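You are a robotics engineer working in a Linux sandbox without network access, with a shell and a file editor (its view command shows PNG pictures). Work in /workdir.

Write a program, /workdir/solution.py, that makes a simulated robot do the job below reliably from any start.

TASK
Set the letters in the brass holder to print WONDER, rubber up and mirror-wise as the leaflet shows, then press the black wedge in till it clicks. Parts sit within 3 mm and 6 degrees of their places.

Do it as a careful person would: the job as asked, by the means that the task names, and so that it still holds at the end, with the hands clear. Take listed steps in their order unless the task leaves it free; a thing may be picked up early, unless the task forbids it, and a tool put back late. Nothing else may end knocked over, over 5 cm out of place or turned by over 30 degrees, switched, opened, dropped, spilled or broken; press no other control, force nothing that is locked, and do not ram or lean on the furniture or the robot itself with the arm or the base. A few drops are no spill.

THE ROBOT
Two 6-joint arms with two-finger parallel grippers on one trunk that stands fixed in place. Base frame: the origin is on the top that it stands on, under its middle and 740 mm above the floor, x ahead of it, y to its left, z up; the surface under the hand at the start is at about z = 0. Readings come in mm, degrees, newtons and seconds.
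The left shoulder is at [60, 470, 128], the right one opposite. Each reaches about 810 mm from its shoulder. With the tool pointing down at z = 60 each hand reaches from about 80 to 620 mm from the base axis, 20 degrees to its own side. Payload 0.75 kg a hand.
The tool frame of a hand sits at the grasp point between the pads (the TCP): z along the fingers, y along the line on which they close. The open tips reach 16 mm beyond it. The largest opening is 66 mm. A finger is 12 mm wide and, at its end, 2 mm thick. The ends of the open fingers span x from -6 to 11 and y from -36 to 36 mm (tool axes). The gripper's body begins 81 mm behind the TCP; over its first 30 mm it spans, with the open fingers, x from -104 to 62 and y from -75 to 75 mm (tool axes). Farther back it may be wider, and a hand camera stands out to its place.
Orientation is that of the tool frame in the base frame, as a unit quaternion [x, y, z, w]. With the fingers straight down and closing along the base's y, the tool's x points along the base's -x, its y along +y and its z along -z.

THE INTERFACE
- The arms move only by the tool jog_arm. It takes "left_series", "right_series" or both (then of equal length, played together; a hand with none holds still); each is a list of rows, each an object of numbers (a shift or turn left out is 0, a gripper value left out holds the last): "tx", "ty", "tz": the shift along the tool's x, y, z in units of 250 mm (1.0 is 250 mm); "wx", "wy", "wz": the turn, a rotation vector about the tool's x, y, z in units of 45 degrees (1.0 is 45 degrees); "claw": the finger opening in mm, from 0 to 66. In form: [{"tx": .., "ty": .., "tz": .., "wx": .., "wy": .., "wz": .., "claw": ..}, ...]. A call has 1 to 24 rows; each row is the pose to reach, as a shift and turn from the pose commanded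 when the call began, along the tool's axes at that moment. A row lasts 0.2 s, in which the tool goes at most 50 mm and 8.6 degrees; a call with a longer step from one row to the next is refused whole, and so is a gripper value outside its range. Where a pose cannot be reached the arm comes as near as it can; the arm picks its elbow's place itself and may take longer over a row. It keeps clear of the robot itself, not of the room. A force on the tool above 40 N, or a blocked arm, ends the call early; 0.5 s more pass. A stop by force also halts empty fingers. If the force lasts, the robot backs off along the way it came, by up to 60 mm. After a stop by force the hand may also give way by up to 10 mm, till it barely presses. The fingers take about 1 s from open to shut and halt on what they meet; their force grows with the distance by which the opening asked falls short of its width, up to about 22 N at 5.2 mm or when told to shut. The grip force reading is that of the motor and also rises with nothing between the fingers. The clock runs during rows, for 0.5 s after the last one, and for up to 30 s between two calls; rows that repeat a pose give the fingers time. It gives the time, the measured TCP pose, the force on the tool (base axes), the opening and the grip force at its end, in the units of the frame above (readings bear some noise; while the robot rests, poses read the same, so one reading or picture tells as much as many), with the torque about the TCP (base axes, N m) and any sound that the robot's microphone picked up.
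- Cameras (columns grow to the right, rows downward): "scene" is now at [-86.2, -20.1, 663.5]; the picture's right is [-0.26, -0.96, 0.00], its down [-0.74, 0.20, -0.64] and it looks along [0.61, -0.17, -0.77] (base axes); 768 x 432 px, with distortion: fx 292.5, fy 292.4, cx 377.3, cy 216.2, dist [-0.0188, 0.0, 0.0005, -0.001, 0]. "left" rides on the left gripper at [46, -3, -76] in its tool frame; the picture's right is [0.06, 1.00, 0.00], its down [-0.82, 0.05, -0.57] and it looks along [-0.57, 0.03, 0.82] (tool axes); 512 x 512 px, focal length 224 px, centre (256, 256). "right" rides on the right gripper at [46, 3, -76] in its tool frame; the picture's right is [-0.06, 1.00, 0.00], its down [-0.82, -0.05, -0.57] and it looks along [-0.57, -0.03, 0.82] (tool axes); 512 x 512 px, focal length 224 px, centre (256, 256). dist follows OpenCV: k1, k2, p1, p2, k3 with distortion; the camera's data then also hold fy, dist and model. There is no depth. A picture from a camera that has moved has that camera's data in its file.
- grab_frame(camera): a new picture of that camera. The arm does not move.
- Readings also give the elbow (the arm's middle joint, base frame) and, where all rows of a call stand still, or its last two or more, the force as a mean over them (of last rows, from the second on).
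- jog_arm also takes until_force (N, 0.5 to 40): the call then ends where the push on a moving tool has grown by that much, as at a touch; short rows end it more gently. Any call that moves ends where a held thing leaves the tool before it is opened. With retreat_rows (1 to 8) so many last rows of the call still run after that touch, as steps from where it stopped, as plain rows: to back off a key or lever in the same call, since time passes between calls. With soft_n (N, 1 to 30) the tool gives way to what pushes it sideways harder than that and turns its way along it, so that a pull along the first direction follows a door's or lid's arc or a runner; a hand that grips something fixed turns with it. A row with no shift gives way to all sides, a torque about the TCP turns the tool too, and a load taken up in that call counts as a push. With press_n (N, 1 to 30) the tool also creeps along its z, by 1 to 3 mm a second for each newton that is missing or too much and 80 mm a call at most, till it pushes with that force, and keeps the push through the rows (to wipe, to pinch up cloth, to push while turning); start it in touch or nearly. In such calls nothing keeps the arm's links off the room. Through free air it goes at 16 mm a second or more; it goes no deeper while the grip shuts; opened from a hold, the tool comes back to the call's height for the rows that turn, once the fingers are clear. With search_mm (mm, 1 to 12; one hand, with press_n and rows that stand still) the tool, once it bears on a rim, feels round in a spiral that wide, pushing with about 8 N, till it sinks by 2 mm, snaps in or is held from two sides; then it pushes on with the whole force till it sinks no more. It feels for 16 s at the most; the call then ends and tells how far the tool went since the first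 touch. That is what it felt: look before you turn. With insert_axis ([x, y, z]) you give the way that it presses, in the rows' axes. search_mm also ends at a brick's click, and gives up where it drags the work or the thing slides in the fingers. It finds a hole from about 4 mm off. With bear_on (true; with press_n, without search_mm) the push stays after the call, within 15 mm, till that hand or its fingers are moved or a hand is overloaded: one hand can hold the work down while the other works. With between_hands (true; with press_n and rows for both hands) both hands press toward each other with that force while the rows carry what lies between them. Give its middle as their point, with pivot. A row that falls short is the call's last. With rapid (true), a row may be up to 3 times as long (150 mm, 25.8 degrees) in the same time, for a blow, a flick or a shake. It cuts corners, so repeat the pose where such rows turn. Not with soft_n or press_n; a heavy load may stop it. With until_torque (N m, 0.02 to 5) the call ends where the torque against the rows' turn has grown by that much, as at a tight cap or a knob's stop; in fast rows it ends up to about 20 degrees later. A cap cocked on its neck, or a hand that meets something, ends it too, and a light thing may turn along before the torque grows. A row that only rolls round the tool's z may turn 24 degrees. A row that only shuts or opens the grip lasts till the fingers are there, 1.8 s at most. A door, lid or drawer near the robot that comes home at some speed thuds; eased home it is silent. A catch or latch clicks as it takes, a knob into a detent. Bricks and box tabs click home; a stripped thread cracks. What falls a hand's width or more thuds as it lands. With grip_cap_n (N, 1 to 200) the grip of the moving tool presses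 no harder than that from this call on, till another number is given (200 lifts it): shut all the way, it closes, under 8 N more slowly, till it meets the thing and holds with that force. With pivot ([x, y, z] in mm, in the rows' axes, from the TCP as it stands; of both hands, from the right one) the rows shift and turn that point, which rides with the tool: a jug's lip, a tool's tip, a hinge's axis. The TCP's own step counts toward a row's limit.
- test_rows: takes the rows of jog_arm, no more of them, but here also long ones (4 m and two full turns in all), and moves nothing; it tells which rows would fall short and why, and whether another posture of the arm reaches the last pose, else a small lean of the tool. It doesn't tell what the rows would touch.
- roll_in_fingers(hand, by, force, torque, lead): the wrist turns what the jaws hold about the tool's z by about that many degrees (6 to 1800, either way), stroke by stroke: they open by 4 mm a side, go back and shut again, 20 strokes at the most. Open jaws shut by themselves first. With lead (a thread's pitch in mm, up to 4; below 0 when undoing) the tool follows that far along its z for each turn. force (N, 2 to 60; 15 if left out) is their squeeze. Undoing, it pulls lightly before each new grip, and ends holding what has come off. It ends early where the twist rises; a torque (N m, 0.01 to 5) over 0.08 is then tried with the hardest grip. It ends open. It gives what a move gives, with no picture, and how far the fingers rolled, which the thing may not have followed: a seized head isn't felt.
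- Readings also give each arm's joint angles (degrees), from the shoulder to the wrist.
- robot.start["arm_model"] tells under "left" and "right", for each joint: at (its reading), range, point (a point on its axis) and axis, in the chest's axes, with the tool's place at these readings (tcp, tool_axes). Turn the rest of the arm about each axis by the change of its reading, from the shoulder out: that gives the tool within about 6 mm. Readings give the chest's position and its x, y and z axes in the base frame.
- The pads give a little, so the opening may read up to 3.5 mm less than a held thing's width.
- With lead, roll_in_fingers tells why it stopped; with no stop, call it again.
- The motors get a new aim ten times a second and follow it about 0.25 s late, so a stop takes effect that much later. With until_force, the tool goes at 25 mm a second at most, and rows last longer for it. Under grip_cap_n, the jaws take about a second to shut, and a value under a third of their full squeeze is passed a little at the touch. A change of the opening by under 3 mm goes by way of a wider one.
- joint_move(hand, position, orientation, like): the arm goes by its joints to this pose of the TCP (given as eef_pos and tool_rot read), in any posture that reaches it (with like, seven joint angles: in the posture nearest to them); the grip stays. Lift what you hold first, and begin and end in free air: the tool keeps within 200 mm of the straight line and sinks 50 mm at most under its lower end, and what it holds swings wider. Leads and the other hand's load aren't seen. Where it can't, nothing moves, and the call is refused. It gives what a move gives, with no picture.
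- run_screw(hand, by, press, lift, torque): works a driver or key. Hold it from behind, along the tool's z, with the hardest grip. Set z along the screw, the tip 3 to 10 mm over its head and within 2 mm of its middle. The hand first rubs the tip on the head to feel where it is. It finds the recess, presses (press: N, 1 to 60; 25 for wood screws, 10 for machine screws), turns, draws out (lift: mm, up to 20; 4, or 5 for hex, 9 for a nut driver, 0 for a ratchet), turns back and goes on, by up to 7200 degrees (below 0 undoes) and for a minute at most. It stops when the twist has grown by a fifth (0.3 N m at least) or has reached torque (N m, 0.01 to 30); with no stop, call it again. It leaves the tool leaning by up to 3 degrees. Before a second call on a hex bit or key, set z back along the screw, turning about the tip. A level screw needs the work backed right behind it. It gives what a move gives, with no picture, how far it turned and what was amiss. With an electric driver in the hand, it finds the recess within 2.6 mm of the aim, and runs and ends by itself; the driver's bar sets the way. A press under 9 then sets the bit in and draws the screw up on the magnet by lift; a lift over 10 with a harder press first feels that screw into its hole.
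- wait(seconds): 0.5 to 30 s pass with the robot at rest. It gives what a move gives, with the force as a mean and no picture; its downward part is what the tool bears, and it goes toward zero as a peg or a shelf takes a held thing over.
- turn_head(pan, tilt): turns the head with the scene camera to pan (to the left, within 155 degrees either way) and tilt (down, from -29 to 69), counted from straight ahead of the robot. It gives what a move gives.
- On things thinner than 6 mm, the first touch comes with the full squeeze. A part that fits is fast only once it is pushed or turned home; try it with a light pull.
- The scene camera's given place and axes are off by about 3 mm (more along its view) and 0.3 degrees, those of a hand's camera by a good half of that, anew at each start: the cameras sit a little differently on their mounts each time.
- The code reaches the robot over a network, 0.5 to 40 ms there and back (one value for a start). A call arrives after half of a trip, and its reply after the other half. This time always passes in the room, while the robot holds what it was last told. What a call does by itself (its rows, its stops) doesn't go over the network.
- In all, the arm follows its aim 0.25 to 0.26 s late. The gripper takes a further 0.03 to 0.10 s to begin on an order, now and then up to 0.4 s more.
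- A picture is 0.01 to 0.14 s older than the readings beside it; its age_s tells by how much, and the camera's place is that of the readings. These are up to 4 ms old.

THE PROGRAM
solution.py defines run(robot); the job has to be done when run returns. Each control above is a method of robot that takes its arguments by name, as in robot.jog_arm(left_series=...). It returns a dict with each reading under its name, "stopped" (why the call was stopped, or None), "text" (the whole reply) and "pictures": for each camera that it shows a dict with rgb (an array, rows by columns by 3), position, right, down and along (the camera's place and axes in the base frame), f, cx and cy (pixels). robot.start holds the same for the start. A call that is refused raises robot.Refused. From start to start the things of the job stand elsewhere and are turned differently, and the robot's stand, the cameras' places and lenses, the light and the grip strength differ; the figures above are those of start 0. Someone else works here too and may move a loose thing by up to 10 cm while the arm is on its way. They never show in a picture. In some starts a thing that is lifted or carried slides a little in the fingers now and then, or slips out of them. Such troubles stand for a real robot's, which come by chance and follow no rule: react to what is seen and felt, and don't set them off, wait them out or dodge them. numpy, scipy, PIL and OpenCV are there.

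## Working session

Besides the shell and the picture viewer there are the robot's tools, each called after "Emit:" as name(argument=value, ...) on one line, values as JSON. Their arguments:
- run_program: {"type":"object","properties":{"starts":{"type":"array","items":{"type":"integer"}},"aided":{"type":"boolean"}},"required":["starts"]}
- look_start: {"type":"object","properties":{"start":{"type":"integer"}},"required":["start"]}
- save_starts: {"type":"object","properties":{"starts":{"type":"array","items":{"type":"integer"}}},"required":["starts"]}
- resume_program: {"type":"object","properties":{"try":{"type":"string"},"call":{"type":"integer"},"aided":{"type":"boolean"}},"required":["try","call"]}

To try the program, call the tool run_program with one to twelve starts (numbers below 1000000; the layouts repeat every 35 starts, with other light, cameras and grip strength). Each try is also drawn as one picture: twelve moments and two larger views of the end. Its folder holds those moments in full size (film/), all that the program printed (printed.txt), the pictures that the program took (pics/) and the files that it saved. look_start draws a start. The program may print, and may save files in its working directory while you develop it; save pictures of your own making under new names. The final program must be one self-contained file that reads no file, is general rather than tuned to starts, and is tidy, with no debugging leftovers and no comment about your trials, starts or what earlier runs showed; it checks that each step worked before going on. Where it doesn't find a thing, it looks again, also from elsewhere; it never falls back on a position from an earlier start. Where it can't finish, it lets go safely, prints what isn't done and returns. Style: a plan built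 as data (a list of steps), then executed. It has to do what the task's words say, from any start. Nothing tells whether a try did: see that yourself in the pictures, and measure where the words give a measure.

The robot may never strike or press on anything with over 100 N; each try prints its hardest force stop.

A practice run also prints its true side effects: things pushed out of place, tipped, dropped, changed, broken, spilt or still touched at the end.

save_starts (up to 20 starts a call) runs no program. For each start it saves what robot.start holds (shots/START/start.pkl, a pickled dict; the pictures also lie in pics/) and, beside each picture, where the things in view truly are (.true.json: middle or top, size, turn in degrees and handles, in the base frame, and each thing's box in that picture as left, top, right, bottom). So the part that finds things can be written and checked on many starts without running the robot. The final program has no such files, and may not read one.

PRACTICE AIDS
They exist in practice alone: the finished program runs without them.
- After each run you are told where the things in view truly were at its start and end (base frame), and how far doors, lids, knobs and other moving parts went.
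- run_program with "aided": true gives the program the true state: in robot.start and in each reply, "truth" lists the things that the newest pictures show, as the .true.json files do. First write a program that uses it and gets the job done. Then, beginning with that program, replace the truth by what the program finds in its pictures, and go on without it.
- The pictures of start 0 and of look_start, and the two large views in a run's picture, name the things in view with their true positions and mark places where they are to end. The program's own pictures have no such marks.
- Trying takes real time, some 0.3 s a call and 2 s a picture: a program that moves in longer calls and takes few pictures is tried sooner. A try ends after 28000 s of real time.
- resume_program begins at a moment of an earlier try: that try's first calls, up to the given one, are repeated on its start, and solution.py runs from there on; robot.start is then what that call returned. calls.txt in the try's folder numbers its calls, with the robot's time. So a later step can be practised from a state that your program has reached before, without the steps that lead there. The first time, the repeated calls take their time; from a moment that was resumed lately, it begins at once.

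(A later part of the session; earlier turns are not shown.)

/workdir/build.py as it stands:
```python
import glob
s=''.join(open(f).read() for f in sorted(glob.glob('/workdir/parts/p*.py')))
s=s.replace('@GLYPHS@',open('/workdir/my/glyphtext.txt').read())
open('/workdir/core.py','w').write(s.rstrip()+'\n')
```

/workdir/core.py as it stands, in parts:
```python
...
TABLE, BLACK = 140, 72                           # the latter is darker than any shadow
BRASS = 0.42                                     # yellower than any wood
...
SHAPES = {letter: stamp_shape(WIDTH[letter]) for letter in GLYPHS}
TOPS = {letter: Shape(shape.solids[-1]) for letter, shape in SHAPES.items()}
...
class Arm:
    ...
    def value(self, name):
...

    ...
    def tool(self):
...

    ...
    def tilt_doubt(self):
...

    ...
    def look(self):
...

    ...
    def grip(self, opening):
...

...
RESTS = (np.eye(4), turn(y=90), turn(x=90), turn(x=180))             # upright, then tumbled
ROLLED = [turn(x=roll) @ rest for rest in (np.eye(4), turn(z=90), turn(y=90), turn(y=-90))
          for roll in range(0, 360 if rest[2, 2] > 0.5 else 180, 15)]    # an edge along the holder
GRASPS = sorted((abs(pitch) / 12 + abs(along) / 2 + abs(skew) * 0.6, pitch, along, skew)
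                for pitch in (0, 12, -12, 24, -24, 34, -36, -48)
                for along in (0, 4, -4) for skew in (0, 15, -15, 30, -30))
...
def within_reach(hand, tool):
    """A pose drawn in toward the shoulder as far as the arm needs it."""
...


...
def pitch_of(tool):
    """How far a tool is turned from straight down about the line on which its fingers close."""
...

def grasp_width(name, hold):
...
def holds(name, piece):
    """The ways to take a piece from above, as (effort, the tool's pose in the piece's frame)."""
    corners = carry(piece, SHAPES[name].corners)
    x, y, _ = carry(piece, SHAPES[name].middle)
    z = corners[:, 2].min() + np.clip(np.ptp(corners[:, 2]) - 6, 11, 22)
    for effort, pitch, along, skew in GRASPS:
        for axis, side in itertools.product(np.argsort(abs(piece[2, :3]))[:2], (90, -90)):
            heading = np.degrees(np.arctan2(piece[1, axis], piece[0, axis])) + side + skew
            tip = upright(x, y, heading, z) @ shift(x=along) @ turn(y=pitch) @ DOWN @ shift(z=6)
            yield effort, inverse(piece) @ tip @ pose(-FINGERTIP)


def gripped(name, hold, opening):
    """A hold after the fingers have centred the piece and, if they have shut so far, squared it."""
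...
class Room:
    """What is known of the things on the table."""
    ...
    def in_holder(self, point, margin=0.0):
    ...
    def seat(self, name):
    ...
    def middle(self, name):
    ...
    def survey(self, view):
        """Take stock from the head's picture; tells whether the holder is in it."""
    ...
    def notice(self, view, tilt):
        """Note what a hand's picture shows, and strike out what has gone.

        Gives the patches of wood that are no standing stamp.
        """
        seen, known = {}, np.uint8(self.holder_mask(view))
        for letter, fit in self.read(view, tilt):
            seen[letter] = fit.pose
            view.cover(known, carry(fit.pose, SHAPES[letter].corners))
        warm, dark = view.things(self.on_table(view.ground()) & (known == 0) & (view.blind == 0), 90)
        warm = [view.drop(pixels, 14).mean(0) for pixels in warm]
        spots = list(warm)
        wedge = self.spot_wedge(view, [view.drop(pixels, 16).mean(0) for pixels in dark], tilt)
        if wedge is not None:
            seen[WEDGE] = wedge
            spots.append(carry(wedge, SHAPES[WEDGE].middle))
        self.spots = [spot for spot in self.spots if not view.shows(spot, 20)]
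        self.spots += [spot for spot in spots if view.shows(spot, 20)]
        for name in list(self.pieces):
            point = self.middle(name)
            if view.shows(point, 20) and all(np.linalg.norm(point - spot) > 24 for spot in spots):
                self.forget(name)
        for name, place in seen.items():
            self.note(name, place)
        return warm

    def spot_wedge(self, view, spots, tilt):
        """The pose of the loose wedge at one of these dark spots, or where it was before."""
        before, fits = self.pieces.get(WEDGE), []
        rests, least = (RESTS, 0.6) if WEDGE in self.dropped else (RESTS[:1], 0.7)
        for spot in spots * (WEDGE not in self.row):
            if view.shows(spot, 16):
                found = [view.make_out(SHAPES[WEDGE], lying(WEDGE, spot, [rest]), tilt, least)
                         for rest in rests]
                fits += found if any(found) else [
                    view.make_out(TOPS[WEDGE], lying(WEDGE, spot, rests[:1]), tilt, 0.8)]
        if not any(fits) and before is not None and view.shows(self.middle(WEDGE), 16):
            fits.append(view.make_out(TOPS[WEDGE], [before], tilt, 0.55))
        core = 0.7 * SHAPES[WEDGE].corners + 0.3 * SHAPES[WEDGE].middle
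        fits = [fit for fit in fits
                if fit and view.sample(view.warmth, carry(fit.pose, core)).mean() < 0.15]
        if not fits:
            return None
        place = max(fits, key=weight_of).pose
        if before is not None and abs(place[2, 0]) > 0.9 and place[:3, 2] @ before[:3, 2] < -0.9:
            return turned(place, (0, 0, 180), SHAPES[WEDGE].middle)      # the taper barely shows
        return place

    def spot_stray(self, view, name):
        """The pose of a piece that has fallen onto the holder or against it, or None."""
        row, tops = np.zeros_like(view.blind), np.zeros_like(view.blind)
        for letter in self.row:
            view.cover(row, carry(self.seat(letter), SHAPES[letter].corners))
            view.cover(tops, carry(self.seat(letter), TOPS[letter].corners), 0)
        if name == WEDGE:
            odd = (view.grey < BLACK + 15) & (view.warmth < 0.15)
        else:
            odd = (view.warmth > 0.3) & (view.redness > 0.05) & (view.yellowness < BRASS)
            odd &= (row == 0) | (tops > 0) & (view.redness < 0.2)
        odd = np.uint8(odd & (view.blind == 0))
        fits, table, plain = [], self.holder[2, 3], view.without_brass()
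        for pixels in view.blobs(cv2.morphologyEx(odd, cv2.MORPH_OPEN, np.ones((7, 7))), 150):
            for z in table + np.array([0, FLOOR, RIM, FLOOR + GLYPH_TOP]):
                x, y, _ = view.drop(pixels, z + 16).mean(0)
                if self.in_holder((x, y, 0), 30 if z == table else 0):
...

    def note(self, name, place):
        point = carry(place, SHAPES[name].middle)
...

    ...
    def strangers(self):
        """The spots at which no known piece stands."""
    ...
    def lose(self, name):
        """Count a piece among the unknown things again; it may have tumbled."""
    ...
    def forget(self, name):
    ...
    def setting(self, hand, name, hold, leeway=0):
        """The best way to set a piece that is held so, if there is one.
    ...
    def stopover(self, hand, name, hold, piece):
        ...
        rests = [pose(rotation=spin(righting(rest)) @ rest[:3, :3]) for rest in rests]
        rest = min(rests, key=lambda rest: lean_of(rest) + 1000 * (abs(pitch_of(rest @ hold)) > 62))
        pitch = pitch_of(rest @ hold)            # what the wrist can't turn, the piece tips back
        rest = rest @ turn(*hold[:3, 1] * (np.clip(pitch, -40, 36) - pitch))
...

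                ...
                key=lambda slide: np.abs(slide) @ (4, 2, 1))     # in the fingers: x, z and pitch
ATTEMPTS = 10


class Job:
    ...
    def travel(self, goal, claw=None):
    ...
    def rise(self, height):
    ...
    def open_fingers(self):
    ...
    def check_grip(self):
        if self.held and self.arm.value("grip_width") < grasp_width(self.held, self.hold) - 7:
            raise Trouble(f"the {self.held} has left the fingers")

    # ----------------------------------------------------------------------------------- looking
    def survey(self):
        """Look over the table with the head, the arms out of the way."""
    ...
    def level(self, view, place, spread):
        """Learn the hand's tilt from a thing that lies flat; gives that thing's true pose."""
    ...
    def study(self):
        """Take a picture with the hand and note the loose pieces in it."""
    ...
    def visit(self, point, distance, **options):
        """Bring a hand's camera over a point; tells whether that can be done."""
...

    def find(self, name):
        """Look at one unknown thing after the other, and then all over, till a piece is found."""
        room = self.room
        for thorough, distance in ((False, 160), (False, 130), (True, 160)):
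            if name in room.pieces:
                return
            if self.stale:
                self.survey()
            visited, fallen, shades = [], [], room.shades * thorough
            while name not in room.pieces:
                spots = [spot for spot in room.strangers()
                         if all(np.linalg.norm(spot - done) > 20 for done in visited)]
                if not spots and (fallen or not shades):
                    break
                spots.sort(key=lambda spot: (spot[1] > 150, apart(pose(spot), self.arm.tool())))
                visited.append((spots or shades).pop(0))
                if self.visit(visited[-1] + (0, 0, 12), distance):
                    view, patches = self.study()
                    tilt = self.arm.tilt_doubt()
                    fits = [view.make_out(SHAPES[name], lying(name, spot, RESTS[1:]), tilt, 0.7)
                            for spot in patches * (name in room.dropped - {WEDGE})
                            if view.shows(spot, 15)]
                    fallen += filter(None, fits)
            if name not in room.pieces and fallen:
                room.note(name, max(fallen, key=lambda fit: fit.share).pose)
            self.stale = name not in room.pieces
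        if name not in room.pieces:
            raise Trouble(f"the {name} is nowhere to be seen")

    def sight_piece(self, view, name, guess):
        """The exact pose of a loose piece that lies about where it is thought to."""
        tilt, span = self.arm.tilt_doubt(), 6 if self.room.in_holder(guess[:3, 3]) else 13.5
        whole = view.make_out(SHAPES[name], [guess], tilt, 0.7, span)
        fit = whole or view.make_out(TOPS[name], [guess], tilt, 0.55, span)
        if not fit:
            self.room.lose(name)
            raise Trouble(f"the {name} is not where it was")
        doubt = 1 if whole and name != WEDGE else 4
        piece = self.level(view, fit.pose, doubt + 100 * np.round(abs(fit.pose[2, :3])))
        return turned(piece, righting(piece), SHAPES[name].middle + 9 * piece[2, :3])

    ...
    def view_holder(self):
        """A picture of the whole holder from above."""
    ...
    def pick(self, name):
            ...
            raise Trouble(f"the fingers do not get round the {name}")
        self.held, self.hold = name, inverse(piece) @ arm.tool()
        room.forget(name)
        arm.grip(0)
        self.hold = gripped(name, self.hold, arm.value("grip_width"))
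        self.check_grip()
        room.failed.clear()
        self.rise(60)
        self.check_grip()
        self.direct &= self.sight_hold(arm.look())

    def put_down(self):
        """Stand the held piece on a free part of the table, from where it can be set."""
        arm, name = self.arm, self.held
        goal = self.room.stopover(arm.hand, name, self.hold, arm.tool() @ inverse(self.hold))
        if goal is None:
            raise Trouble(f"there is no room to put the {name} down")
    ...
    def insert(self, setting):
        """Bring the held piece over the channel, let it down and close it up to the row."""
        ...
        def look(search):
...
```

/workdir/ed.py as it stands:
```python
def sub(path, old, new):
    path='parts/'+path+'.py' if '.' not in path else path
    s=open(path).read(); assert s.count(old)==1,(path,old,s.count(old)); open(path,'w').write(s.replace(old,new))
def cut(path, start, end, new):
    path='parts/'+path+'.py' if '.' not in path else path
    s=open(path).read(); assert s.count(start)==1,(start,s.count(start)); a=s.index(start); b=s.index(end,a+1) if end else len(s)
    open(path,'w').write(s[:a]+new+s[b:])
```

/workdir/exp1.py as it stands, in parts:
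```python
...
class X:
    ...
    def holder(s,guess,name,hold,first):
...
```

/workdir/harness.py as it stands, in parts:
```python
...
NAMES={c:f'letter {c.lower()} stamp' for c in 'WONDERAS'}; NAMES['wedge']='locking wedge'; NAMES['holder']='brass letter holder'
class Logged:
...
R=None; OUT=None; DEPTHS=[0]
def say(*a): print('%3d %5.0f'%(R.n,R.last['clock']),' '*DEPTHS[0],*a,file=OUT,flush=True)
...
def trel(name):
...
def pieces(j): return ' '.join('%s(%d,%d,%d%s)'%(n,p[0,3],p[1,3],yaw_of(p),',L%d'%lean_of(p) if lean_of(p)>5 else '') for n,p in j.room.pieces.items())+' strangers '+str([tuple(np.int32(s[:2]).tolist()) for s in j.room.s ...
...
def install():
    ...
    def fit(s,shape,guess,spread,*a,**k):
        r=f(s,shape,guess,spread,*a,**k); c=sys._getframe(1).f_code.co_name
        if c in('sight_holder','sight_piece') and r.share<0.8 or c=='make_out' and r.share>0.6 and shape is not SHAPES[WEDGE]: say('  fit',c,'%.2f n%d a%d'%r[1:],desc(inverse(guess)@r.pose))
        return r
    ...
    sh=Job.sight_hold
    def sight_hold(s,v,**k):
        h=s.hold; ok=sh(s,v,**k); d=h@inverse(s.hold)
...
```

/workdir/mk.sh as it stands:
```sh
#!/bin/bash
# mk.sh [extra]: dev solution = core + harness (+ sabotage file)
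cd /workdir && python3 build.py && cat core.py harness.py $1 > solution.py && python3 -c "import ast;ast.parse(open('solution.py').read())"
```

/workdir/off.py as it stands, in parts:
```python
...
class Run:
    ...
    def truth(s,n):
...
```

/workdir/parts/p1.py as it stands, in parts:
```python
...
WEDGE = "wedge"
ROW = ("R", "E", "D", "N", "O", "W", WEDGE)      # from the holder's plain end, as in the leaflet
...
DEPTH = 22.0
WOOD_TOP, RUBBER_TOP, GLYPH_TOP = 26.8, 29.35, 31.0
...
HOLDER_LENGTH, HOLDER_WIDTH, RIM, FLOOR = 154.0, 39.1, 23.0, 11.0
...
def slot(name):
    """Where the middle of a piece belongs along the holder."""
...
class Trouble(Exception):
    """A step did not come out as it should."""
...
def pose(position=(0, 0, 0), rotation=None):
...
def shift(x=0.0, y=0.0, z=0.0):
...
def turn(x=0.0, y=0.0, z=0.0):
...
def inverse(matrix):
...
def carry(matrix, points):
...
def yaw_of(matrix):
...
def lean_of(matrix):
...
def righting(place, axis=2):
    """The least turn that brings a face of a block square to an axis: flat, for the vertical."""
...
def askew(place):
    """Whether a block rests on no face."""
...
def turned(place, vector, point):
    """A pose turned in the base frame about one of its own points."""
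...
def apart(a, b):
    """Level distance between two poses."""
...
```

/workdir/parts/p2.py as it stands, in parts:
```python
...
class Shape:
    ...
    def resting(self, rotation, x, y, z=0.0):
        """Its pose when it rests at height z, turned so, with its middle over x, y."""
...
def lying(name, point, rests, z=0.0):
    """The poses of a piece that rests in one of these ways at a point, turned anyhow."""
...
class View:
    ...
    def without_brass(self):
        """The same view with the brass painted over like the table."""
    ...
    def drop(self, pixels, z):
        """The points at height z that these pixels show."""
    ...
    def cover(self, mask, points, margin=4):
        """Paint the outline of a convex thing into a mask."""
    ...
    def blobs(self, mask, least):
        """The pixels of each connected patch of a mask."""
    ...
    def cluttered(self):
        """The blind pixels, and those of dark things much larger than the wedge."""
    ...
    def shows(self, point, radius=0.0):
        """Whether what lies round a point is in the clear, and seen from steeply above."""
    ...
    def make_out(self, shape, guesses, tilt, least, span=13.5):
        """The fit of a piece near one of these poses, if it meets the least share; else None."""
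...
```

```bash
cd /workdir && sed -i "s/'%.2f n%d a%d'%r\[1:\]/'%.2f n%d a%d'%r[1:4]/" harness.py && cat > /tmp/e.py <<'E'
import sys; sys.path.insert(0,'/workdir')
from ed import *
# notice
sub('p4','''        for name in list(self.pieces):
            point = self.middle(name)
            if view.shows(point, 20) and all(np.linalg.norm(point - spot) > 24 for spot in spots):
                self.forget(name)
''','''        for name in [name for name, place in self.pieces.items() if not askew(place)]:
            point = self.middle(name)
            if view.shows(point, 20) and all(np.linalg.norm(point - spot) > 24 for spot in spots):
                self.forget(name)
''')
sub('p4','''        rests, least = (RESTS, 0.6) if WEDGE in self.dropped else (RESTS[:1], 0.7)
        for spot in spots * (WEDGE not in self.row):
''','''        if WEDGE in self.row or before is not None and askew(before):
            return None
        rests, least = (RESTS, 0.6) if WEDGE in self.dropped else (RESTS[:1], 0.7)
        for spot in spots:
''')
cut('p4','    def spot_stray','    def note(','''    def notice_stray(self, view, name):
        """Note a piece that has fallen onto the holder or against it, however it lies."""
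        row, tops, known = (np.zeros_like(view.blind) for _ in range(3))
        for letter in self.row:
            view.cover(row, carry(self.seat(letter), SHAPES[letter].corners))
            view.cover(tops, carry(self.seat(letter), TOPS[letter].corners), 0)
        for other, place in self.pieces.items():
            view.cover(known, carry(place, SHAPES[other].corners))
        if name == WEDGE:
            odd = (view.grey < BLACK + 15) & (view.warmth < 0.15) & (view.cluttered() == 0)
        else:
            odd = (view.warmth > 0.3) & (view.redness > 0.05) & (view.yellowness < BRASS)
            odd &= (row == 0) | (tops > 0) & (view.redness < 0.2)
        odd = cv2.morphologyEx(np.uint8(odd & (view.blind + known == 0)), cv2.MORPH_OPEN,
                               np.ones((7, 7)))
        fits, table, plain = [], self.holder[2, 3], view.without_brass()
        for pixels in view.blobs(odd, 150):
            for z in table + np.array([0, FLOOR, RIM, FLOOR + GLYPH_TOP]):
                x, y, _ = view.drop(pixels, z + 16).mean(0)
                if self.in_holder((x, y, 0), 30 if z == table else 0):
                    guesses = lying(name, (x, y), RESTS, z) + [SHAPES[name].resting(
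                        turn(z=yaw_of(self.holder)) @ rest, x, y, z) for rest in ROLLED]
                    fits.append(plain.make_out(SHAPES[name], guesses, 6, 0.5, 7.5))
        if any(fits):
            self.pieces[name] = shift(z=-table) @ max(filter(None, fits), key=weight_of).pose

''')
# holds
sub('p4','''    for effort, pitch, along, skew in GRASPS:
        for axis, side in itertools.product(np.argsort(abs(piece[2, :3]))[:2], (90, -90)):
''','''    slopes = abs(piece[2, :3])
    for effort, pitch, along, skew in GRASPS:
        for axis, side in itertools.product(np.flatnonzero(slopes < slopes.min() + 0.25), (90, -90)):
''')
sub('p4','''        rest = min(rests, key=lambda rest: lean_of(rest) + 1000 * (abs(pitch_of(rest @ hold)) > 62))
''','''        rests = [rest for rest in rests
                 if abs(pitch_of(rest @ hold)) < 62 and abs((rest @ hold)[2, 1]) < 0.2]
        rest = min(rests, key=lean_of, default=pose(rotation=piece[:3, :3]))
''')
# p5
cut('p5','    def find(self, name):','    def sight_hold(','''    def find(self, name):
        """Look at the unknown things, into the holder and then all over, till a piece is found."""
        for search, *how in ((self.search_table, 160), (self.search_holder,),
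                             (self.search_table, 130), (self.search_table, 160, True)):
            if name not in self.room.pieces:
                if self.stale:
                    self.survey()
                search(name, *how)
                self.stale = name not in self.room.pieces
        if name not in self.room.pieces:
            raise Trouble(f"the {name} is nowhere to be seen")

    def search_table(self, name, distance, all_over=False):
        """Look at one spot after the other; a tumbled piece counts only where none stands."""
        room, visited, fallen = self.room, [], []
        shades = room.shades * all_over
        while name not in room.pieces:
            spots = [spot for spot in room.strangers()
                     if all(np.linalg.norm(spot - done) > 20 for done in visited)]
            if not spots and (fallen or not shades):
                break
            spots.sort(key=lambda spot: (spot[1] > 150, apart(pose(spot), self.arm.tool())))
            visited.append((spots or shades).pop(0))
            if self.visit(visited[-1] + (0, 0, 12), distance):
                view, patches = self.study()
                tilt = self.arm.tilt_doubt()
                fits = [view.make_out(SHAPES[name], lying(name, spot, RESTS[1:]), tilt, 0.7)
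                        for spot in patches * (name in room.dropped - {WEDGE})
                        if view.shows(spot, 15)]
                fallen += filter(None, fits)
        if name not in room.pieces and fallen:
            room.note(name, max(fallen, key=weight_of).pose)

    def search_holder(self, name):
        view = self.view_holder()
        if name in self.room.dropped and name not in self.room.pieces:
            self.room.notice_stray(view, name)

    def sight_piece(self, view, name, guess):
        """The exact pose of a loose piece that lies about where it is thought to."""
        tilt, span = self.arm.tilt_doubt(), 6 if self.room.in_holder(guess[:3, 3]) else 13.5
        if askew(self.room.pieces[name]):
            whole = fit = view.without_brass().make_out(SHAPES[name], [guess], 4, 0.5)
        else:
            whole = view.make_out(SHAPES[name], [guess], tilt, 0.7, span)
            fit = whole or view.make_out(TOPS[name], [guess], tilt, 0.55, span)
        if not fit:
            self.room.lose(name)
            raise Trouble(f"the {name} is not where it was")
        if askew(self.room.pieces[name]):
            return fit.pose
        doubt = 1 if whole and name != WEDGE else 4
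        piece = self.level(view, fit.pose, doubt + 100 * np.round(abs(fit.pose[2, :3])))
        return turned(piece, righting(piece), SHAPES[name].middle + 9 * piece[2, :3])

''')
sub('p5','''        if self.held and self.arm.value("grip_width") < grasp_width(self.held, self.hold) - 7:
            raise Trouble(f"the {self.held} has left the fingers")
''','''        if self.held and self.arm.value("grip_width") < EMPTY:
            raise Trouble(f"the {self.held} has left the fingers")
''')
sub('p5','''        if self.held and self.arm.value("grip_width") < grasp_width(self.held, self.hold) - 7:
            self.room.lose(self.held)
''','''        if self.held and self.arm.value("grip_width") < EMPTY:
            self.open_fingers()
            self.room.lose(self.held)
''')
sub('p5','''ATTEMPTS = 10
''','''EMPTY = 3.0                                      # the opening of fingers that are shut on nothing
ATTEMPTS = 10
''')
sub('p5','''        self.held, self.hold = name, inverse(piece) @ arm.tool()
        room.forget(name)
        arm.grip(0)
        self.hold = gripped(name, self.hold, arm.value("grip_width"))
        self.check_grip()
        room.failed.clear()
        self.rise(60)
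        self.check_grip()
        self.direct &= self.sight_hold(arm.look())
''','''        arm.grip(0)
        opening = arm.value("grip_width")
        if not EMPTY < opening < width + 5:
            arm.grip(width + 13)
            room.lose(name)
            raise Trouble(f"the fingers do not close on the {name}")
        self.held, self.hold = name, gripped(name, inverse(piece) @ arm.tool(), opening)
        room.forget(name)
        room.failed.clear()
        self.rise(60)
        self.check_grip()
        self.direct &= self.sight_hold(arm.look()) and opening > DEPTH - 5
''')
E
python3 /tmp/e.py && ./mk.sh && grep -n "spot_stray\|TUMBLED" *.py parts/* | grep -v "^core\|^solution" | head -20
```

```text
e2.py:59:        rests, fits = [np.eye(4), *TUMBLED[:2] * (WEDGE in self.dropped)], []
e2.py:69:sub('p5','''                    fits = [view.make_out(name, spot, TUMBLED, self.arm.tilt_doubt())
e2.py:71:                    fits = [view.make_out(SHAPES[name], lying(name, spot, TUMBLED), tilt, 0.7)
s3.py:11:        t=time.time(); p=room.spot_stray(v,name); t=time.time()-t
w12.py:16:    for k,rest in enumerate([np.eye(4),*TUMBLED]):
```

```bash
cd /workdir && cat > sab_drop.py <<'E'

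def sabotage(R):
    import random
    rnd=random.Random(int(R.start['left_eef_pos'][0]*10+R.start['right_eef_pos'][1]*100))
    ins=Job.insert; victims=[n for n in ROW if rnd.random()<0.6 or n==WEDGE]
    def insert(j,setting):
        if j.held not in victims: return ins(j,setting)
        arm,room=j.arm,j.room; name=j.held; victims.remove(name)
        x=rnd.uniform(max(-60,slot(name)-25),min(60,slot(name)+45)); y=rnd.uniform(-8,8)
        goal=room.holder@shift(x,y,rnd.uniform(50,60))@turn(z=rnd.uniform(-20,20))@setting.facing@j.hold
        j.travel(within_reach(arm.hand,goal)); arm.grip(40); arm.grip(40); arm.grip(0)
        say('DROP',name,'%.0f %.0f'%(x,y)); j.check_grip()
    Job.insert=insert
    ns=Room.notice_stray
    def notice_stray(r,v,name):
        REC.append((R.n,'stray',(name,),{},dict(camera=v.camera,tool=v.tool,holder=r.holder,row=list(r.row),slack=r.slack,pieces=dict(r.pieces),tilt=1)))
        ns(r,v,name); p=r.pieces.get(name)
        say('STRAY',name,None if p is None else 'middle %s lean %.0f'%(carry(inverse(r.holder)@p,SHAPES[name].middle),lean_of(p)),trel(name),R.truth and R.truth[NAMES[name]]['centre'])
    Room.notice_stray=notice_stray
E
./mk.sh sab_drop.py
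```

```text
(no output)
```

Emit:
run_program(starts=[2,8,14,20,10,17], aided=true)

```text
start 2: the program ran to its end; ended at 504 s after 345 calls; force stops 0; side effects: none; picture: runs/030_start2/film.png
truly, at the start (base frame, mm): brass letter holder middle [298.0, -189.0, 12.0], turned -82.0 degrees; letter r stamp middle [424.0, -357.0, 16.0], turned 88.0 degrees; letter e stamp middle [448.0, -74.0, 16.0], turned -31.0 degrees; letter d stamp middle [396.0, -93.0, 16.0], turned -177.0 degrees; letter n stamp middle [265.0, -359.0, 16.0], turned -176.0 degrees; letter o stamp middle [345.0, -60.0, 16.0], turned -23.0 degrees; letter w stamp middle [93.0, -111.0, 16.0], turned 70.0 degrees; locking wedge middle [181.0, -51.0, 14.0], turned -1.0 degrees; shrine column middle [423.0, 395.0, 69.0], turned -90.0 degrees; shrine column middle [423.0, 335.0, 69.0], turned -90.0 degrees; letter s stamp middle [338.0, -410.0, 16.0], turned -90.0 degrees; shrine plinth middle [318.0, 545.0, 10.0], turned -90.0 degrees; column stand middle [423.0, 365.0, 10.0], turned -90.0 degrees; leaflet middle [627.0, 545.0, 133.0], turned -90.0 degrees; shrine roof middle [298.0, 320.0, 22.0], turned -90.0 degrees; brass finial middle [413.0, 270.0, 15.0], turned -90.0 degrees
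truly, at the end (base frame, mm): brass letter holder middle [297.0, -189.0, 12.0], turned -82.0 degrees; letter r stamp middle [289.0, -131.0, 27.0], turned -82.0 degrees; letter e stamp middle [292.0, -146.0, 27.0], turned -82.0 degrees; letter d stamp middle [294.0, -163.0, 27.0], turned -82.0 degrees; letter n stamp middle [297.0, -181.0, 27.0], turned 98.0 degrees; letter o stamp middle [299.0, -202.0, 27.0], turned 98.0 degrees; letter w stamp middle [303.0, -226.0, 27.0], turned -82.0 degrees; locking wedge middle [306.0, -248.0, 25.0], turned 98.0 degrees; shrine column middle [423.0, 395.0, 69.0], turned -90.0 degrees; letter s stamp middle [338.0, -410.0, 16.0], turned -90.0 degrees; shrine column middle [423.0, 335.0, 69.0], turned -90.0 degrees; shrine plinth middle [318.0, 545.0, 10.0], turned -90.0 degrees; column stand middle [423.0, 365.0, 10.0], turned -90.0 degrees; leaflet middle [627.0, 545.0, 133.0], turned -90.0 degrees; shrine roof middle [298.0, 320.0, 22.0], turned -90.0 degrees; brass finial middle [413.0, 270.0, 15.0], turned -90.0 degrees
Trying to set the D: the D has left the fingers.
Trying to set the D: the fingers do not get round the D.
Trying to set the D: the fingers do not get round the D.
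Trying to set the D: the fingers do not get round the D.
Trying to set the N: the N is no longer there.
Trying to press the wedge in till it clicks: the wedge has left the fingers.
WONDER is set and the wedge has clicked.
calls 345 clock 504.0 cpu 28

start 8: the program ran to its end; ended at 575 s after 308 calls; force stops 0; side effects: none; picture: runs/030_start8/film.png
truly, at the start (base frame, mm): brass letter holder middle [128.0, -22.0, 12.0], turned 67.0 degrees; letter r stamp middle [277.0, -191.0, 16.0], turned 106.0 degrees; letter e stamp middle [429.0, -356.0, 16.0], turned 146.0 degrees; letter d stamp middle [472.0, -131.0, 16.0], turned -135.0 degrees; letter n stamp middle [251.0, -268.0, 16.0], turned -120.0 degrees; letter o stamp middle [413.0, -249.0, 16.0], turned -110.0 degrees; letter w stamp middle [488.0, -286.0, 16.0], turned 16.0 degrees; locking wedge middle [452.0, 29.0, 14.0], turned 165.0 degrees; shrine column middle [423.0, 345.0, 69.0], turned -90.0 degrees; shrine plinth middle [318.0, 495.0, 10.0], turned -90.0 degrees; shrine column middle [423.0, 285.0, 69.0], turned -90.0 degrees; column stand middle [423.0, 315.0, 10.0], turned -90.0 degrees; leaflet middle [627.0, 495.0, 133.0], turned -90.0 degrees; shrine roof middle [298.0, 270.0, 22.0], turned -90.0 degrees; letter s stamp middle [338.0, -460.0, 16.0], turned -90.0 degrees; brass finial middle [413.0, 220.0, 15.0], turned -90.0 degrees
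truly, at the end (base frame, mm): brass letter holder middle [127.0, -24.0, 12.0], turned 67.0 degrees; letter r stamp middle [104.0, -78.0, 27.0], turned 67.0 degrees; letter e stamp middle [111.0, -64.0, 27.0], turned 67.0 degrees; letter d stamp middle [117.0, -48.0, 27.0], turned 67.0 degrees; letter n stamp middle [124.0, -31.0, 27.0], turned -113.0 degrees; letter o stamp middle [138.0, 1.0, 32.0], turned -155.0 degrees; letter w stamp middle [488.0, -286.0, 16.0], turned 16.0 degrees; locking wedge middle [452.0, 29.0, 14.0], turned 165.0 degrees; shrine column middle [423.0, 345.0, 69.0], turned -90.0 degrees; letter s stamp middle [338.0, -460.0, 16.0], turned -90.0 degrees; shrine plinth middle [318.0, 495.0, 10.0], turned -90.0 degrees; shrine column middle [423.0, 285.0, 69.0], turned -90.0 degrees; leaflet middle [627.0, 495.0, 133.0], turned -90.0 degrees; column stand middle [423.0, 315.0, 10.0], turned -90.0 degrees; shrine roof middle [298.0, 270.0, 22.0], turned -90.0 degrees; leaflet middle [626.0, -269.0, 133.0], turned -91.0 degrees
Trying to set the O: the O has left the fingers.
Trying to set the O: the O is not where it was.
Trying to set the O: the O is not where it was.
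Trying to set the O: the O is not where it was.
Trying to set the O: the O is not where it was.
Trying to set the O: the O is not where it was.
Trying to set the O: the O is not where it was.
Trying to set the O: the fingers do not close on the O.
Trying to set the O: the O is not where it was.
Trying to set the O: the fingers do not close on the O.
Not done: set the O; set the W; press the wedge in till it clicks; take the hands away.
calls 308 clock 574.9 cpu 50

start 14: the program ran to its end; ended at 282 s after 162 calls; force stops 7, the hardest at 60 N; side effects: none; picture: runs/030_start14/film.png
truly, at the start (base frame, mm): brass letter holder middle [252.0, -298.0, 12.0], turned 1.0 degrees; letter r stamp middle [138.0, -238.0, 16.0], turned -11.0 degrees; letter e stamp middle [125.0, -97.0, 16.0], turned 147.0 degrees; letter d stamp middle [122.0, -28.0, 16.0], turned 58.0 degrees; letter n stamp middle [398.0, -336.0, 16.0], turned 109.0 degrees; letter o stamp middle [333.0, -230.0, 16.0], turned -38.0 degrees; letter w stamp middle [332.0, -134.0, 16.0], turned -168.0 degrees; locking wedge middle [261.0, -131.0, 14.0], turned -47.0 degrees; shrine column middle [373.0, 345.0, 69.0], turned -90.0 degrees; leaflet middle [577.0, 495.0, 133.0], turned -90.0 degrees; letter s stamp middle [288.0, -460.0, 16.0], turned -90.0 degrees; shrine column middle [373.0, 285.0, 69.0], turned -90.0 degrees; shrine plinth middle [268.0, 495.0, 10.0], turned -90.0 degrees; column stand middle [373.0, 315.0, 10.0], turned -90.0 degrees; brass finial middle [363.0, 220.0, 15.0], turned -90.0 degrees; shrine roof middle [248.0, 270.0, 22.0], turned -90.0 degrees
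truly, at the end (base frame, mm): brass letter holder middle [259.0, -139.0, 12.0], turned 118.0 degrees; letter r stamp middle [290.0, -25.0, 16.0], turned -127.0 degrees; letter e stamp middle [280.0, -37.0, 11.0], turned -127.0 degrees; letter d stamp middle [122.0, -28.0, 16.0], turned 58.0 degrees; letter n stamp middle [398.0, -336.0, 16.0], turned 109.0 degrees; letter o stamp middle [333.0, -230.0, 16.0], turned -38.0 degrees; letter w stamp middle [332.0, -134.0, 16.0], turned -168.0 degrees; locking wedge middle [200.0, -101.0, 7.0], turned 27.0 degrees; letter s stamp middle [288.0, -460.0, 16.0], turned -90.0 degrees; shrine column middle [373.0, 345.0, 69.0], turned -90.0 degrees; leaflet middle [577.0, 495.0, 133.0], turned -90.0 degrees; shrine column middle [373.0, 285.0, 69.0], turned -90.0 degrees; shrine plinth middle [268.0, 495.0, 10.0], turned -90.0 degrees; leaflet middle [573.0, -253.0, 133.0], turned -92.0 degrees; plum paint tub middle [628.0, -545.0, 23.0], turned -105.0 degrees; column stand middle [373.0, 315.0, 10.0], turned -90.0 degrees
Trying to set the E: the E has left the fingers.
Trying to set the E: stopped in row 4 (right hand): the force on the tool passed its limit at 46 N (the readings are from after the stop); the commanded pose is now the measured one.
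Trying to set the E: stopped in row 5 (right hand): the force on the tool passed its limit at 60 N (the readings are from after the stop); the commanded pose is now the measured one.
Trying to set the E: stopped in row 5 (right hand): the force on the tool passed its limit at 46 N (the readings are from after the stop); the commanded pose is now the measured one.
Trying to set the E: stopped in row 4 (right hand): the force on the tool passed its limit at 46 N (the readings are from after the stop); the commanded pose is now the measured one.
Trying to set the E: stopped in row 4 (right hand): the force on the tool passed its limit at 52 N (the readings are from after the stop); the commanded pose is now the measured one.
Trying to set the E: stopped in row 5 (right hand): the force on the tool passed its limit at 56 N (the readings are from after the stop); the commanded pose is now the measured one.
Trying to set the E: stopped in row 4 (right hand): the force on the tool passed its limit at 45 N (the readings are from after the stop); the commanded pose is now the measured one.
Trying to set the E: the E is not where it was.
Trying to set the E: the fingers do not get round the E.
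Not done: set the E; set the D; set the N; set the O; set the W; press the wedge in till it clicks; take the hands away.
calls 162 clock 282.4 cpu 20

start 20: the program ran to its end; ended at 1077 s after 694 calls; force stops 0; side effects: none; picture: runs/030_start20/film.png
truly, at the start (base frame, mm): brass letter holder middle [398.0, -228.0, 12.0], turned 116.0 degrees; letter r stamp middle [57.0, -279.0, 16.0], turned 70.0 degrees; letter e stamp middle [326.0, -16.0, 16.0], turned -86.0 degrees; letter d stamp middle [238.0, 127.0, 16.0], turned 89.0 degrees; letter n stamp middle [89.0, -169.0, 16.0], turned 145.0 degrees; letter o stamp middle [230.0, -137.0, 16.0], turned -1.0 degrees; letter w stamp middle [201.0, 86.0, 16.0], turned -76.0 degrees; locking wedge middle [241.0, 41.0, 14.0], turned -176.0 degrees; letter a stamp middle [218.0, -20.0, 16.0], turned -90.0 degrees; brass finial middle [363.0, 220.0, 15.0], turned -90.0 degrees; letter s stamp middle [288.0, -410.0, 16.0], turned -90.0 degrees; brass finial middle [363.0, 270.0, 15.0], turned -90.0 degrees; shrine column middle [373.0, 335.0, 69.0], turned -90.0 degrees; leaflet middle [580.0, -236.0, 133.0], turned -89.0 degrees; shrine roof middle [248.0, 320.0, 22.0], turned -90.0 degrees; moss paint tub middle [628.0, 105.0, 23.0], turned -90.0 degrees
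truly, at the end (base frame, mm): brass letter holder middle [399.0, -228.0, 12.0], turned 116.0 degrees; letter r stamp middle [425.0, -281.0, 27.0], turned 117.0 degrees; letter e stamp middle [418.0, -267.0, 27.0], turned 117.0 degrees; letter d stamp middle [411.0, -252.0, 27.0], turned 117.0 degrees; letter n stamp middle [402.0, -235.0, 27.0], turned 117.0 degrees; letter o stamp middle [393.0, -216.0, 27.0], turned -64.0 degrees; letter w stamp middle [382.0, -195.0, 27.0], turned 116.0 degrees; locking wedge middle [372.0, -175.0, 25.0], turned -64.0 degrees; shrine column middle [373.0, 395.0, 69.0], turned -90.0 degrees; shrine column middle [373.0, 335.0, 69.0], turned -90.0 degrees; leaflet middle [577.0, 545.0, 133.0], turned -90.0 degrees; column stand middle [373.0, 365.0, 10.0], turned -90.0 degrees; letter s stamp middle [288.0, -410.0, 16.0], turned -90.0 degrees; shrine plinth middle [268.0, 545.0, 10.0], turned -90.0 degrees; brass finial middle [363.0, 270.0, 15.0], turned -90.0 degrees; shrine roof middle [248.0, 320.0, 22.0], turned -90.0 degrees
Trying to set the E: the E has left the fingers.
Trying to set the E: the E has left the fingers.
Trying to set the O: the O has left the fingers.
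Trying to press the wedge in till it clicks: the wedge has left the fingers.
Trying to press the wedge in till it clicks: stopped in row 1 (right hand): the held thing left the tool; the commanded pose is now the measured one.
Trying to press the wedge in till it clicks: the wedge is not where it was.
Trying to press the wedge in till it clicks: stopped in row 7 (right hand): the held thing left the tool; the commanded pose is now the measured one.
Trying to press the wedge in till it clicks: the wedge is no longer there.
Trying to press the wedge in till it clicks: the wedge does not go down into the channel.
WONDER is set and the wedge has clicked.
calls 694 clock 1077.2 cpu 59

start 10: the program ran to its end; ended at 1040 s after 728 calls; force stops 0; side effects: none; picture: runs/030_start10/film.png
truly, at the start (base frame, mm): brass letter holder middle [197.0, -296.0, 12.0], turned -56.0 degrees; letter r stamp middle [320.0, -320.0, 16.0], turned -26.0 degrees; letter e stamp middle [327.0, -137.0, 16.0], turned -35.0 degrees; letter d stamp middle [282.0, -9.0, 16.0], turned -163.0 degrees; letter n stamp middle [288.0, -231.0, 16.0], turned 49.0 degrees; letter o stamp middle [190.0, -174.0, 16.0], turned -100.0 degrees; letter w stamp middle [338.0, 80.0, 16.0], turned 175.0 degrees; locking wedge middle [259.0, -119.0, 14.0], turned 59.0 degrees; shrine column middle [373.0, 395.0, 69.0], turned -90.0 degrees; shrine column middle [373.0, 335.0, 69.0], turned -90.0 degrees; letter s stamp middle [288.0, -410.0, 16.0], turned -90.0 degrees; leaflet middle [577.0, 545.0, 133.0], turned -90.0 degrees; column stand middle [373.0, 365.0, 10.0], turned -90.0 degrees; shrine plinth middle [268.0, 545.0, 10.0], turned -90.0 degrees; brass finial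 middle [363.0, 270.0, 15.0], turned -90.0 degrees; shrine roof middle [248.0, 320.0, 22.0], turned -90.0 degrees
truly, at the end (base frame, mm): brass letter holder middle [196.0, -295.0, 12.0], turned -56.0 degrees; letter r stamp middle [164.0, -247.0, 26.0], turned -55.0 degrees; letter e stamp middle [221.0, -225.0, 8.0], turned -89.0 degrees; letter d stamp middle [185.0, -184.0, 11.0], turned 135.0 degrees; letter n stamp middle [225.0, -175.0, 10.0], turned 171.0 degrees; letter o stamp middle [340.0, 6.0, 16.0], turned -113.0 degrees; letter w stamp middle [306.0, -92.0, 16.0], turned 154.0 degrees; locking wedge middle [200.0, -84.0, 14.0], turned 124.0 degrees; shrine column middle [373.0, 395.0, 69.0], turned -90.0 degrees; shrine column middle [373.0, 335.0, 69.0], turned -90.0 degrees; leaflet middle [577.0, 545.0, 133.0], turned -90.0 degrees; column stand middle [373.0, 365.0, 10.0], turned -90.0 degrees; letter s stamp middle [288.0, -410.0, 16.0], turned -90.0 degrees; shrine plinth middle [268.0, 545.0, 10.0], turned -90.0 degrees; brass finial middle [363.0, 270.0, 15.0], turned -90.0 degrees; shrine roof middle [248.0, 320.0, 22.0], turned -90.0 degrees
Trying to set the E: the E has left the fingers.
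Trying to set the E: the E is not where it was.
Trying to set the O: the O has left the fingers.
Trying to set the W: the W has left the fingers.
Trying to press the wedge in till it clicks: the wedge has left the fingers.
Trying to press the wedge in till it clicks: the wedge cannot be brought to the holder.
Trying to press the wedge in till it clicks: the wedge does not click.
Trying to press the wedge in till it clicks: stopped in row 4 (right hand): the held thing left the tool; the commanded pose is now the measured one.
Trying to press the wedge in till it clicks: the wedge is not where it was.
Trying to press the wedge in till it clicks: the holder is not where it was.
Trying to press the wedge in till it clicks: the holder is not where it was.
Trying to press the wedge in till it clicks: the holder is not where it was.
Trying to press the wedge in till it clicks: the holder is not where it was.
Trying to press the wedge in till it clicks: the holder is not where it was.
Not done: press the wedge in till it clicks; take the hands away.
calls 728 clock 1040.3 cpu 61

start 17: the program ran to its end; ended at 846 s after 587 calls; force stops 0; side effects: none; picture: runs/030_start17/film.png
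truly, at the start (base frame, mm): brass letter holder middle [281.0, -120.0, 12.0], turned 1.0 degrees; letter r stamp middle [169.0, -328.0, 16.0], turned 180.0 degrees; letter e stamp middle [473.0, -170.0, 16.0], turned 161.0 degrees; letter d stamp middle [395.0, -153.0, 16.0], turned -70.0 degrees; letter n stamp middle [416.0, -304.0, 16.0], turned -128.0 degrees; letter o stamp middle [203.0, -178.0, 16.0], turned -167.0 degrees; letter w stamp middle [221.0, -47.0, 16.0], turned 13.0 degrees; locking wedge middle [378.0, 23.0, 14.0], turned 143.0 degrees; letter a stamp middle [268.0, -20.0, 16.0], turned -90.0 degrees; letter s stamp middle [338.0, -410.0, 16.0], turned -90.0 degrees; brass finial middle [413.0, 220.0, 15.0], turned -90.0 degrees; brass finial middle [413.0, 270.0, 15.0], turned -90.0 degrees; shrine roof middle [298.0, 320.0, 22.0], turned -90.0 degrees; shrine column middle [423.0, 335.0, 69.0], turned -90.0 degrees; leaflet middle [629.0, -165.0, 133.0], turned -89.0 degrees; column stand middle [423.0, 365.0, 10.0], turned -90.0 degrees
truly, at the end (base frame, mm): brass letter holder middle [280.0, -127.0, 12.0], turned 1.0 degrees; letter r stamp middle [222.0, -128.0, 27.0], turned 1.0 degrees; letter e stamp middle [238.0, -127.0, 27.0], turned 1.0 degrees; letter d stamp middle [254.0, -127.0, 27.0], turned 1.0 degrees; letter n stamp middle [273.0, -126.0, 27.0], turned -179.0 degrees; letter o stamp middle [293.0, -126.0, 27.0], turned -179.0 degrees; letter w stamp middle [318.0, -126.0, 27.0], turned 1.0 degrees; locking wedge middle [340.0, -126.0, 25.0], turned 1.0 degrees; shrine column middle [423.0, 395.0, 69.0], turned -90.0 degrees; shrine column middle [423.0, 335.0, 69.0], turned -90.0 degrees; letter s stamp middle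 [338.0, -410.0, 16.0], turned -90.0 degrees; shrine plinth middle [318.0, 545.0, 10.0], turned -90.0 degrees; column stand middle [423.0, 365.0, 10.0], turned -90.0 degrees; leaflet middle [626.0, 545.0, 133.0], turned -90.0 degrees; shrine roof middle [298.0, 320.0, 22.0], turned -90.0 degrees; brass finial middle [413.0, 270.0, 15.0], turned -90.0 degrees
Trying to set the R: the R has left the fingers.
Trying to set the R: the R is no longer there.
Trying to set the R: the R does not sit right in the fingers.
Trying to set the R: stopped in row 1 (right hand): the held thing left the tool; the commanded pose is now the measured one.
Trying to set the E: the E has left the fingers.
Trying to set the D: the D has left the fingers.
Trying to set the D: the D is not where it was.
Trying to set the N: the N has left the fingers.
Trying to set the O: the O has left the fingers.
Trying to press the wedge in till it clicks: the wedge does not go down into the channel.
WONDER is set and the wedge has clicked.
calls 587 clock 846.3 cpu 41
```

```bash
cd /workdir && grep -v "  fit " runs/030_start14/res.txt | sed -n '/DROP/,$p' | cut -c1-230 | head -70
```

```text
 53    82  DROP E -41 -4
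 53    82  recover 
 58    92  survey -> N(397,-332,105) wedge(265,-113,131) O(332,-227,141) S(287,-456,87) A(214,-68,-91) D(119,-28,56) strangers [(331, -132)] H [ 248.4 -295.1    0.5] [-0. -0. -0.]
 58    92  pick E
 60    96   study -> N(397,-332,105) wedge(259,-128,132) O(332,-227,141) S(287,-456,87) D(119,-28,56) W(330,-133,-169) A(216,-65,-91) strangers [] off [-0.   0.2  0.2 -2.8  0.1 -0.3]
 63   102   survey -> N(397,-332,105) wedge(259,-128,132) O(332,-227,141) S(287,-456,87) D(119,-28,56) W(330,-133,-169) A(216,-65,-91) strangers [] H [ 248.4 -295.1    0.5] [-0. -0. -0.]
 65   105   sight_holder -> [ 249.5 -296.8    0.8] [-0.  -0.   0.3] 
 65   105   STRAY E middle [-40.6   1.5  21.1] lean 58 TRUE E dxyz [ 3.1  1.7 11. ] yaw 0 tilt 54 [212.0, -297.0, 29.0]
 67   110   study -> wedge(261,-126,130) S(287,-456,87) D(119,-28,56) A(216,-65,-91) N(398,-337,106) W(333,-132,-168) E(209,-307,0,L58) O(332,-228,140) strangers [] off [-0.   0.2  0.2 -2.9  0.  -0.3]
 67   110   sight_piece -> [ 208.9 -309.    13.9] [-58.6  -3.3  -2.3] true [ 212. -297.   11.] [0. 0. 1.]
 69   112   sight_piece -> [ 208.1 -309.6   12.5] [-63.8  -3.5  -3.4] true [ 212. -297.   11.] [0. 0. 1.]
 70   114   STOP stopped in row 4 (right hand): the force on the tool passed its limit at 46 N (the readings are from after the stop); the commanded pose is now the measured one
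 70   114   !! pick stopped in row 4 (right hand): the force on the tool passed its limit at 46 N (the readings are from after the stop); the commanded pose is now the measured one
 70   114  recover 
 71   116  pick E
 75   123   study -> wedge(261,-126,130) S(287,-456,87) D(119,-28,56) A(216,-65,-91) N(398,-337,106) W(333,-132,-168) E(209,-307,0,L58) O(330,-231,141) strangers [] off [-0.   0.2  0.2 -2.9  0.  -0.3]
 75   123   sight_piece -> [ 206.1 -309.8   19.1] [-54.8   1.4   0.8] true [ 212. -297.   11.] [0. 0. 1.]
 77   126   sight_piece -> [ 205.9 -308.9   19.9] [-54.6   3.1   0.1] true [ 212. -297.   11.] [0. 0. 1.]
 78   127   STOP stopped in row 5 (right hand): the force on the tool passed its limit at 60 N (the readings are from after the stop); the commanded pose is now the measured one
 78   127   !! pick stopped in row 5 (right hand): the force on the tool passed its limit at 60 N (the readings are from after the stop); the commanded pose is now the measured one
 78   127  recover 
 79   129  pick E
 83   137   study -> wedge(261,-126,130) S(287,-456,87) D(119,-28,56) A(216,-65,-91) N(398,-337,106) W(333,-132,-168) E(209,-307,0,L58) O(332,-231,140) strangers [] off [-0.   0.2  0.2 -2.9  0.  -0.3]
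 83   137   sight_piece -> [ 208.4 -311.3   16.3] [-55.8  -1.   -0. ] true [ 212. -297.   11.] [0. 0. 1.]
 85   139   sight_piece -> [ 207.3 -311.1   20.1] [-58.2  -0.2   0.2] true [ 212. -297.   11.] [0. 0. 1.]
 86   141   STOP stopped in row 5 (right hand): the force on the tool passed its limit at 46 N (the readings are from after the stop); the commanded pose is now the measured one
 86   141   !! pick stopped in row 5 (right hand): the force on the tool passed its limit at 46 N (the readings are from after the stop); the commanded pose is now the measured one
 86   141  recover 
 87   143  pick E
 91   151   study -> wedge(261,-126,130) S(287,-456,87) D(119,-28,56) A(216,-65,-91) N(398,-337,106) W(333,-132,-168) E(209,-307,0,L58) O(332,-231,140) strangers [] off [-0.   0.2  0.2 -2.9  0.  -0.3]
 91   151   sight_piece -> [ 208.  -315.1   15.7] [-55.7  -1.9   0.4] true [ 212. -297.   11.] [0. 0. 1.]
 93   153   sight_piece -> [ 204.8 -313.1   17.4] [-54.8   3.3  -1.9] true [ 212. -297.   11.] [0. 0. 1.]
 94   155   STOP stopped in row 4 (right hand): the force on the tool passed its limit at 46 N (the readings are from after the stop); the commanded pose is now the measured one
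 94   155   !! pick stopped in row 4 (right hand): the force on the tool passed its limit at 46 N (the readings are from after the stop); the commanded pose is now the measured one
 94   155  recover 
 95   157  pick E
 99   165   study -> wedge(261,-126,130) S(287,-456,87) D(119,-28,56) A(216,-65,-91) N(398,-337,106) W(333,-132,-168) E(209,-307,0,L58) O(332,-228,140) strangers [] off [-0.   0.2  0.2 -2.9  0.  -0.3]
 99   165   sight_piece -> [ 208.7 -308.8   14.1] [-58.5  -3.4  -3. ] true [ 212. -297.   11.] [0. 0. 1.]
101   167   sight_piece -> [ 208.7 -308.4   18. ] [-56.7  -1.8  -1.4] true [ 212. -297.   11.] [0. 0. 1.]
102   169   STOP stopped in row 4 (right hand): the force on the tool passed its limit at 52 N (the readings are from after the stop); the commanded pose is now the measured one
102   169   !! pick stopped in row 4 (right hand): the force on the tool passed its limit at 52 N (the readings are from after the stop); the commanded pose is now the measured one
102   169  recover 
103   171  pick E
107   179   study -> wedge(261,-126,130) S(287,-456,87) D(119,-28,56) A(216,-65,-91) N(398,-337,106) W(333,-132,-168) E(209,-307,0,L58) O(330,-231,141) strangers [] off [-0.   0.2  0.2 -2.9  0.  -0.3]
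107   179   sight_piece -> [ 206.8 -310.1   18.8] [-54.8  -0.    0.6] true [ 212. -297.   11.] [0. 0. 1.]
109   181   sight_piece -> [ 206.9 -309.    19.5] [-54.5   1.5   1. ] true [ 212. -297.   11.] [0. 0. 1.]
110   183   STOP stopped in row 5 (right hand): the force on the tool passed its limit at 56 N (the readings are from after the stop); the commanded pose is now the measured one
110   183   !! pick stopped in row 5 (right hand): the force on the tool passed its limit at 56 N (the readings are from after the stop); the commanded pose is now the measured one
110   183  recover 
111   184  pick E
115   192   study -> wedge(261,-126,130) S(287,-456,87) D(119,-28,56) A(216,-65,-91) N(398,-337,106) W(333,-132,-168) E(209,-307,0,L58) O(332,-231,140) strangers [] off [-0.   0.2  0.2 -2.9  0.  -0.3]
115   192   sight_piece -> [ 209.7 -312.2   14.2] [-56.1  -3.1  -0.6] true [ 212. -297.   11.] [0. 0. 1.]
117   195   sight_piece -> [ 207.1 -311.4   19.7] [-58.2   0.1   0.3] true [ 212. -297.   11.] [0. 0. 1.]
118   196   STOP stopped in row 4 (right hand): the force on the tool passed its limit at 45 N (the readings are from after the stop); the commanded pose is now the measured one
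118   196   !! pick stopped in row 4 (right hand): the force on the tool passed its limit at 45 N (the readings are from after the stop); the commanded pose is now the measured one
118   196  recover 
119   198  pick E
123   207   study -> wedge(261,-126,130) S(287,-456,87) D(119,-28,56) A(216,-65,-91) N(398,-337,106) W(333,-132,-168) E(209,-307,0,L58) O(332,-231,140) strangers [] off [-0.   0.2  0.2 -2.9  0.  -0.3]
123   207   sight_piece -> [ 207.6 -315.1   16.1] [-55.7  -0.8  -0.1] true [ 212. -297.   11.] [0. 0. 1.]
125   209   sight_piece -> [ 203.5 -312.9   17.9] [-55.2   5.5  -3. ] true [ 212. -297.   11.] [0. 0. 1.]
129   218     HOLD UNSURE {}
129   218  pick -> E right w 30.1 direct 0 hold [ -3.  -10.1  28.7] pitch 20
129   218  put_down E
132   227     HOLD UNSURE {}
134   231     push piece [ 80.9 277.5  18.4] [ -10.5   74.1 -138.3] F [1.3 2.  0.6] w 30.0
135   232     push piece [ 81.2 277.5  17.8] [ -10.5   74.2 -138.2] F [-0.6  1.7  0.3] w 30.0
136   233     push piece [ 80.3 277.8  13.9] [ -11.3   74.1 -138.7] F [-3.2 -3.8  4. ] w 29.9
137   234     push piece [ 81.  278.8  13.7] [ -11.1   74.6 -138.9] F [ 1.8 -0.3  7. ] w 30.0
140   238  put_down -> wedge(261,-126,130) S(287,-456,87) D(119,-28,56) A(216,-65,-91) N(398,-337,106) W(333,-132,-168) O(332,-231,140) strangers [(290, -30)]
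140   238  pick E
```

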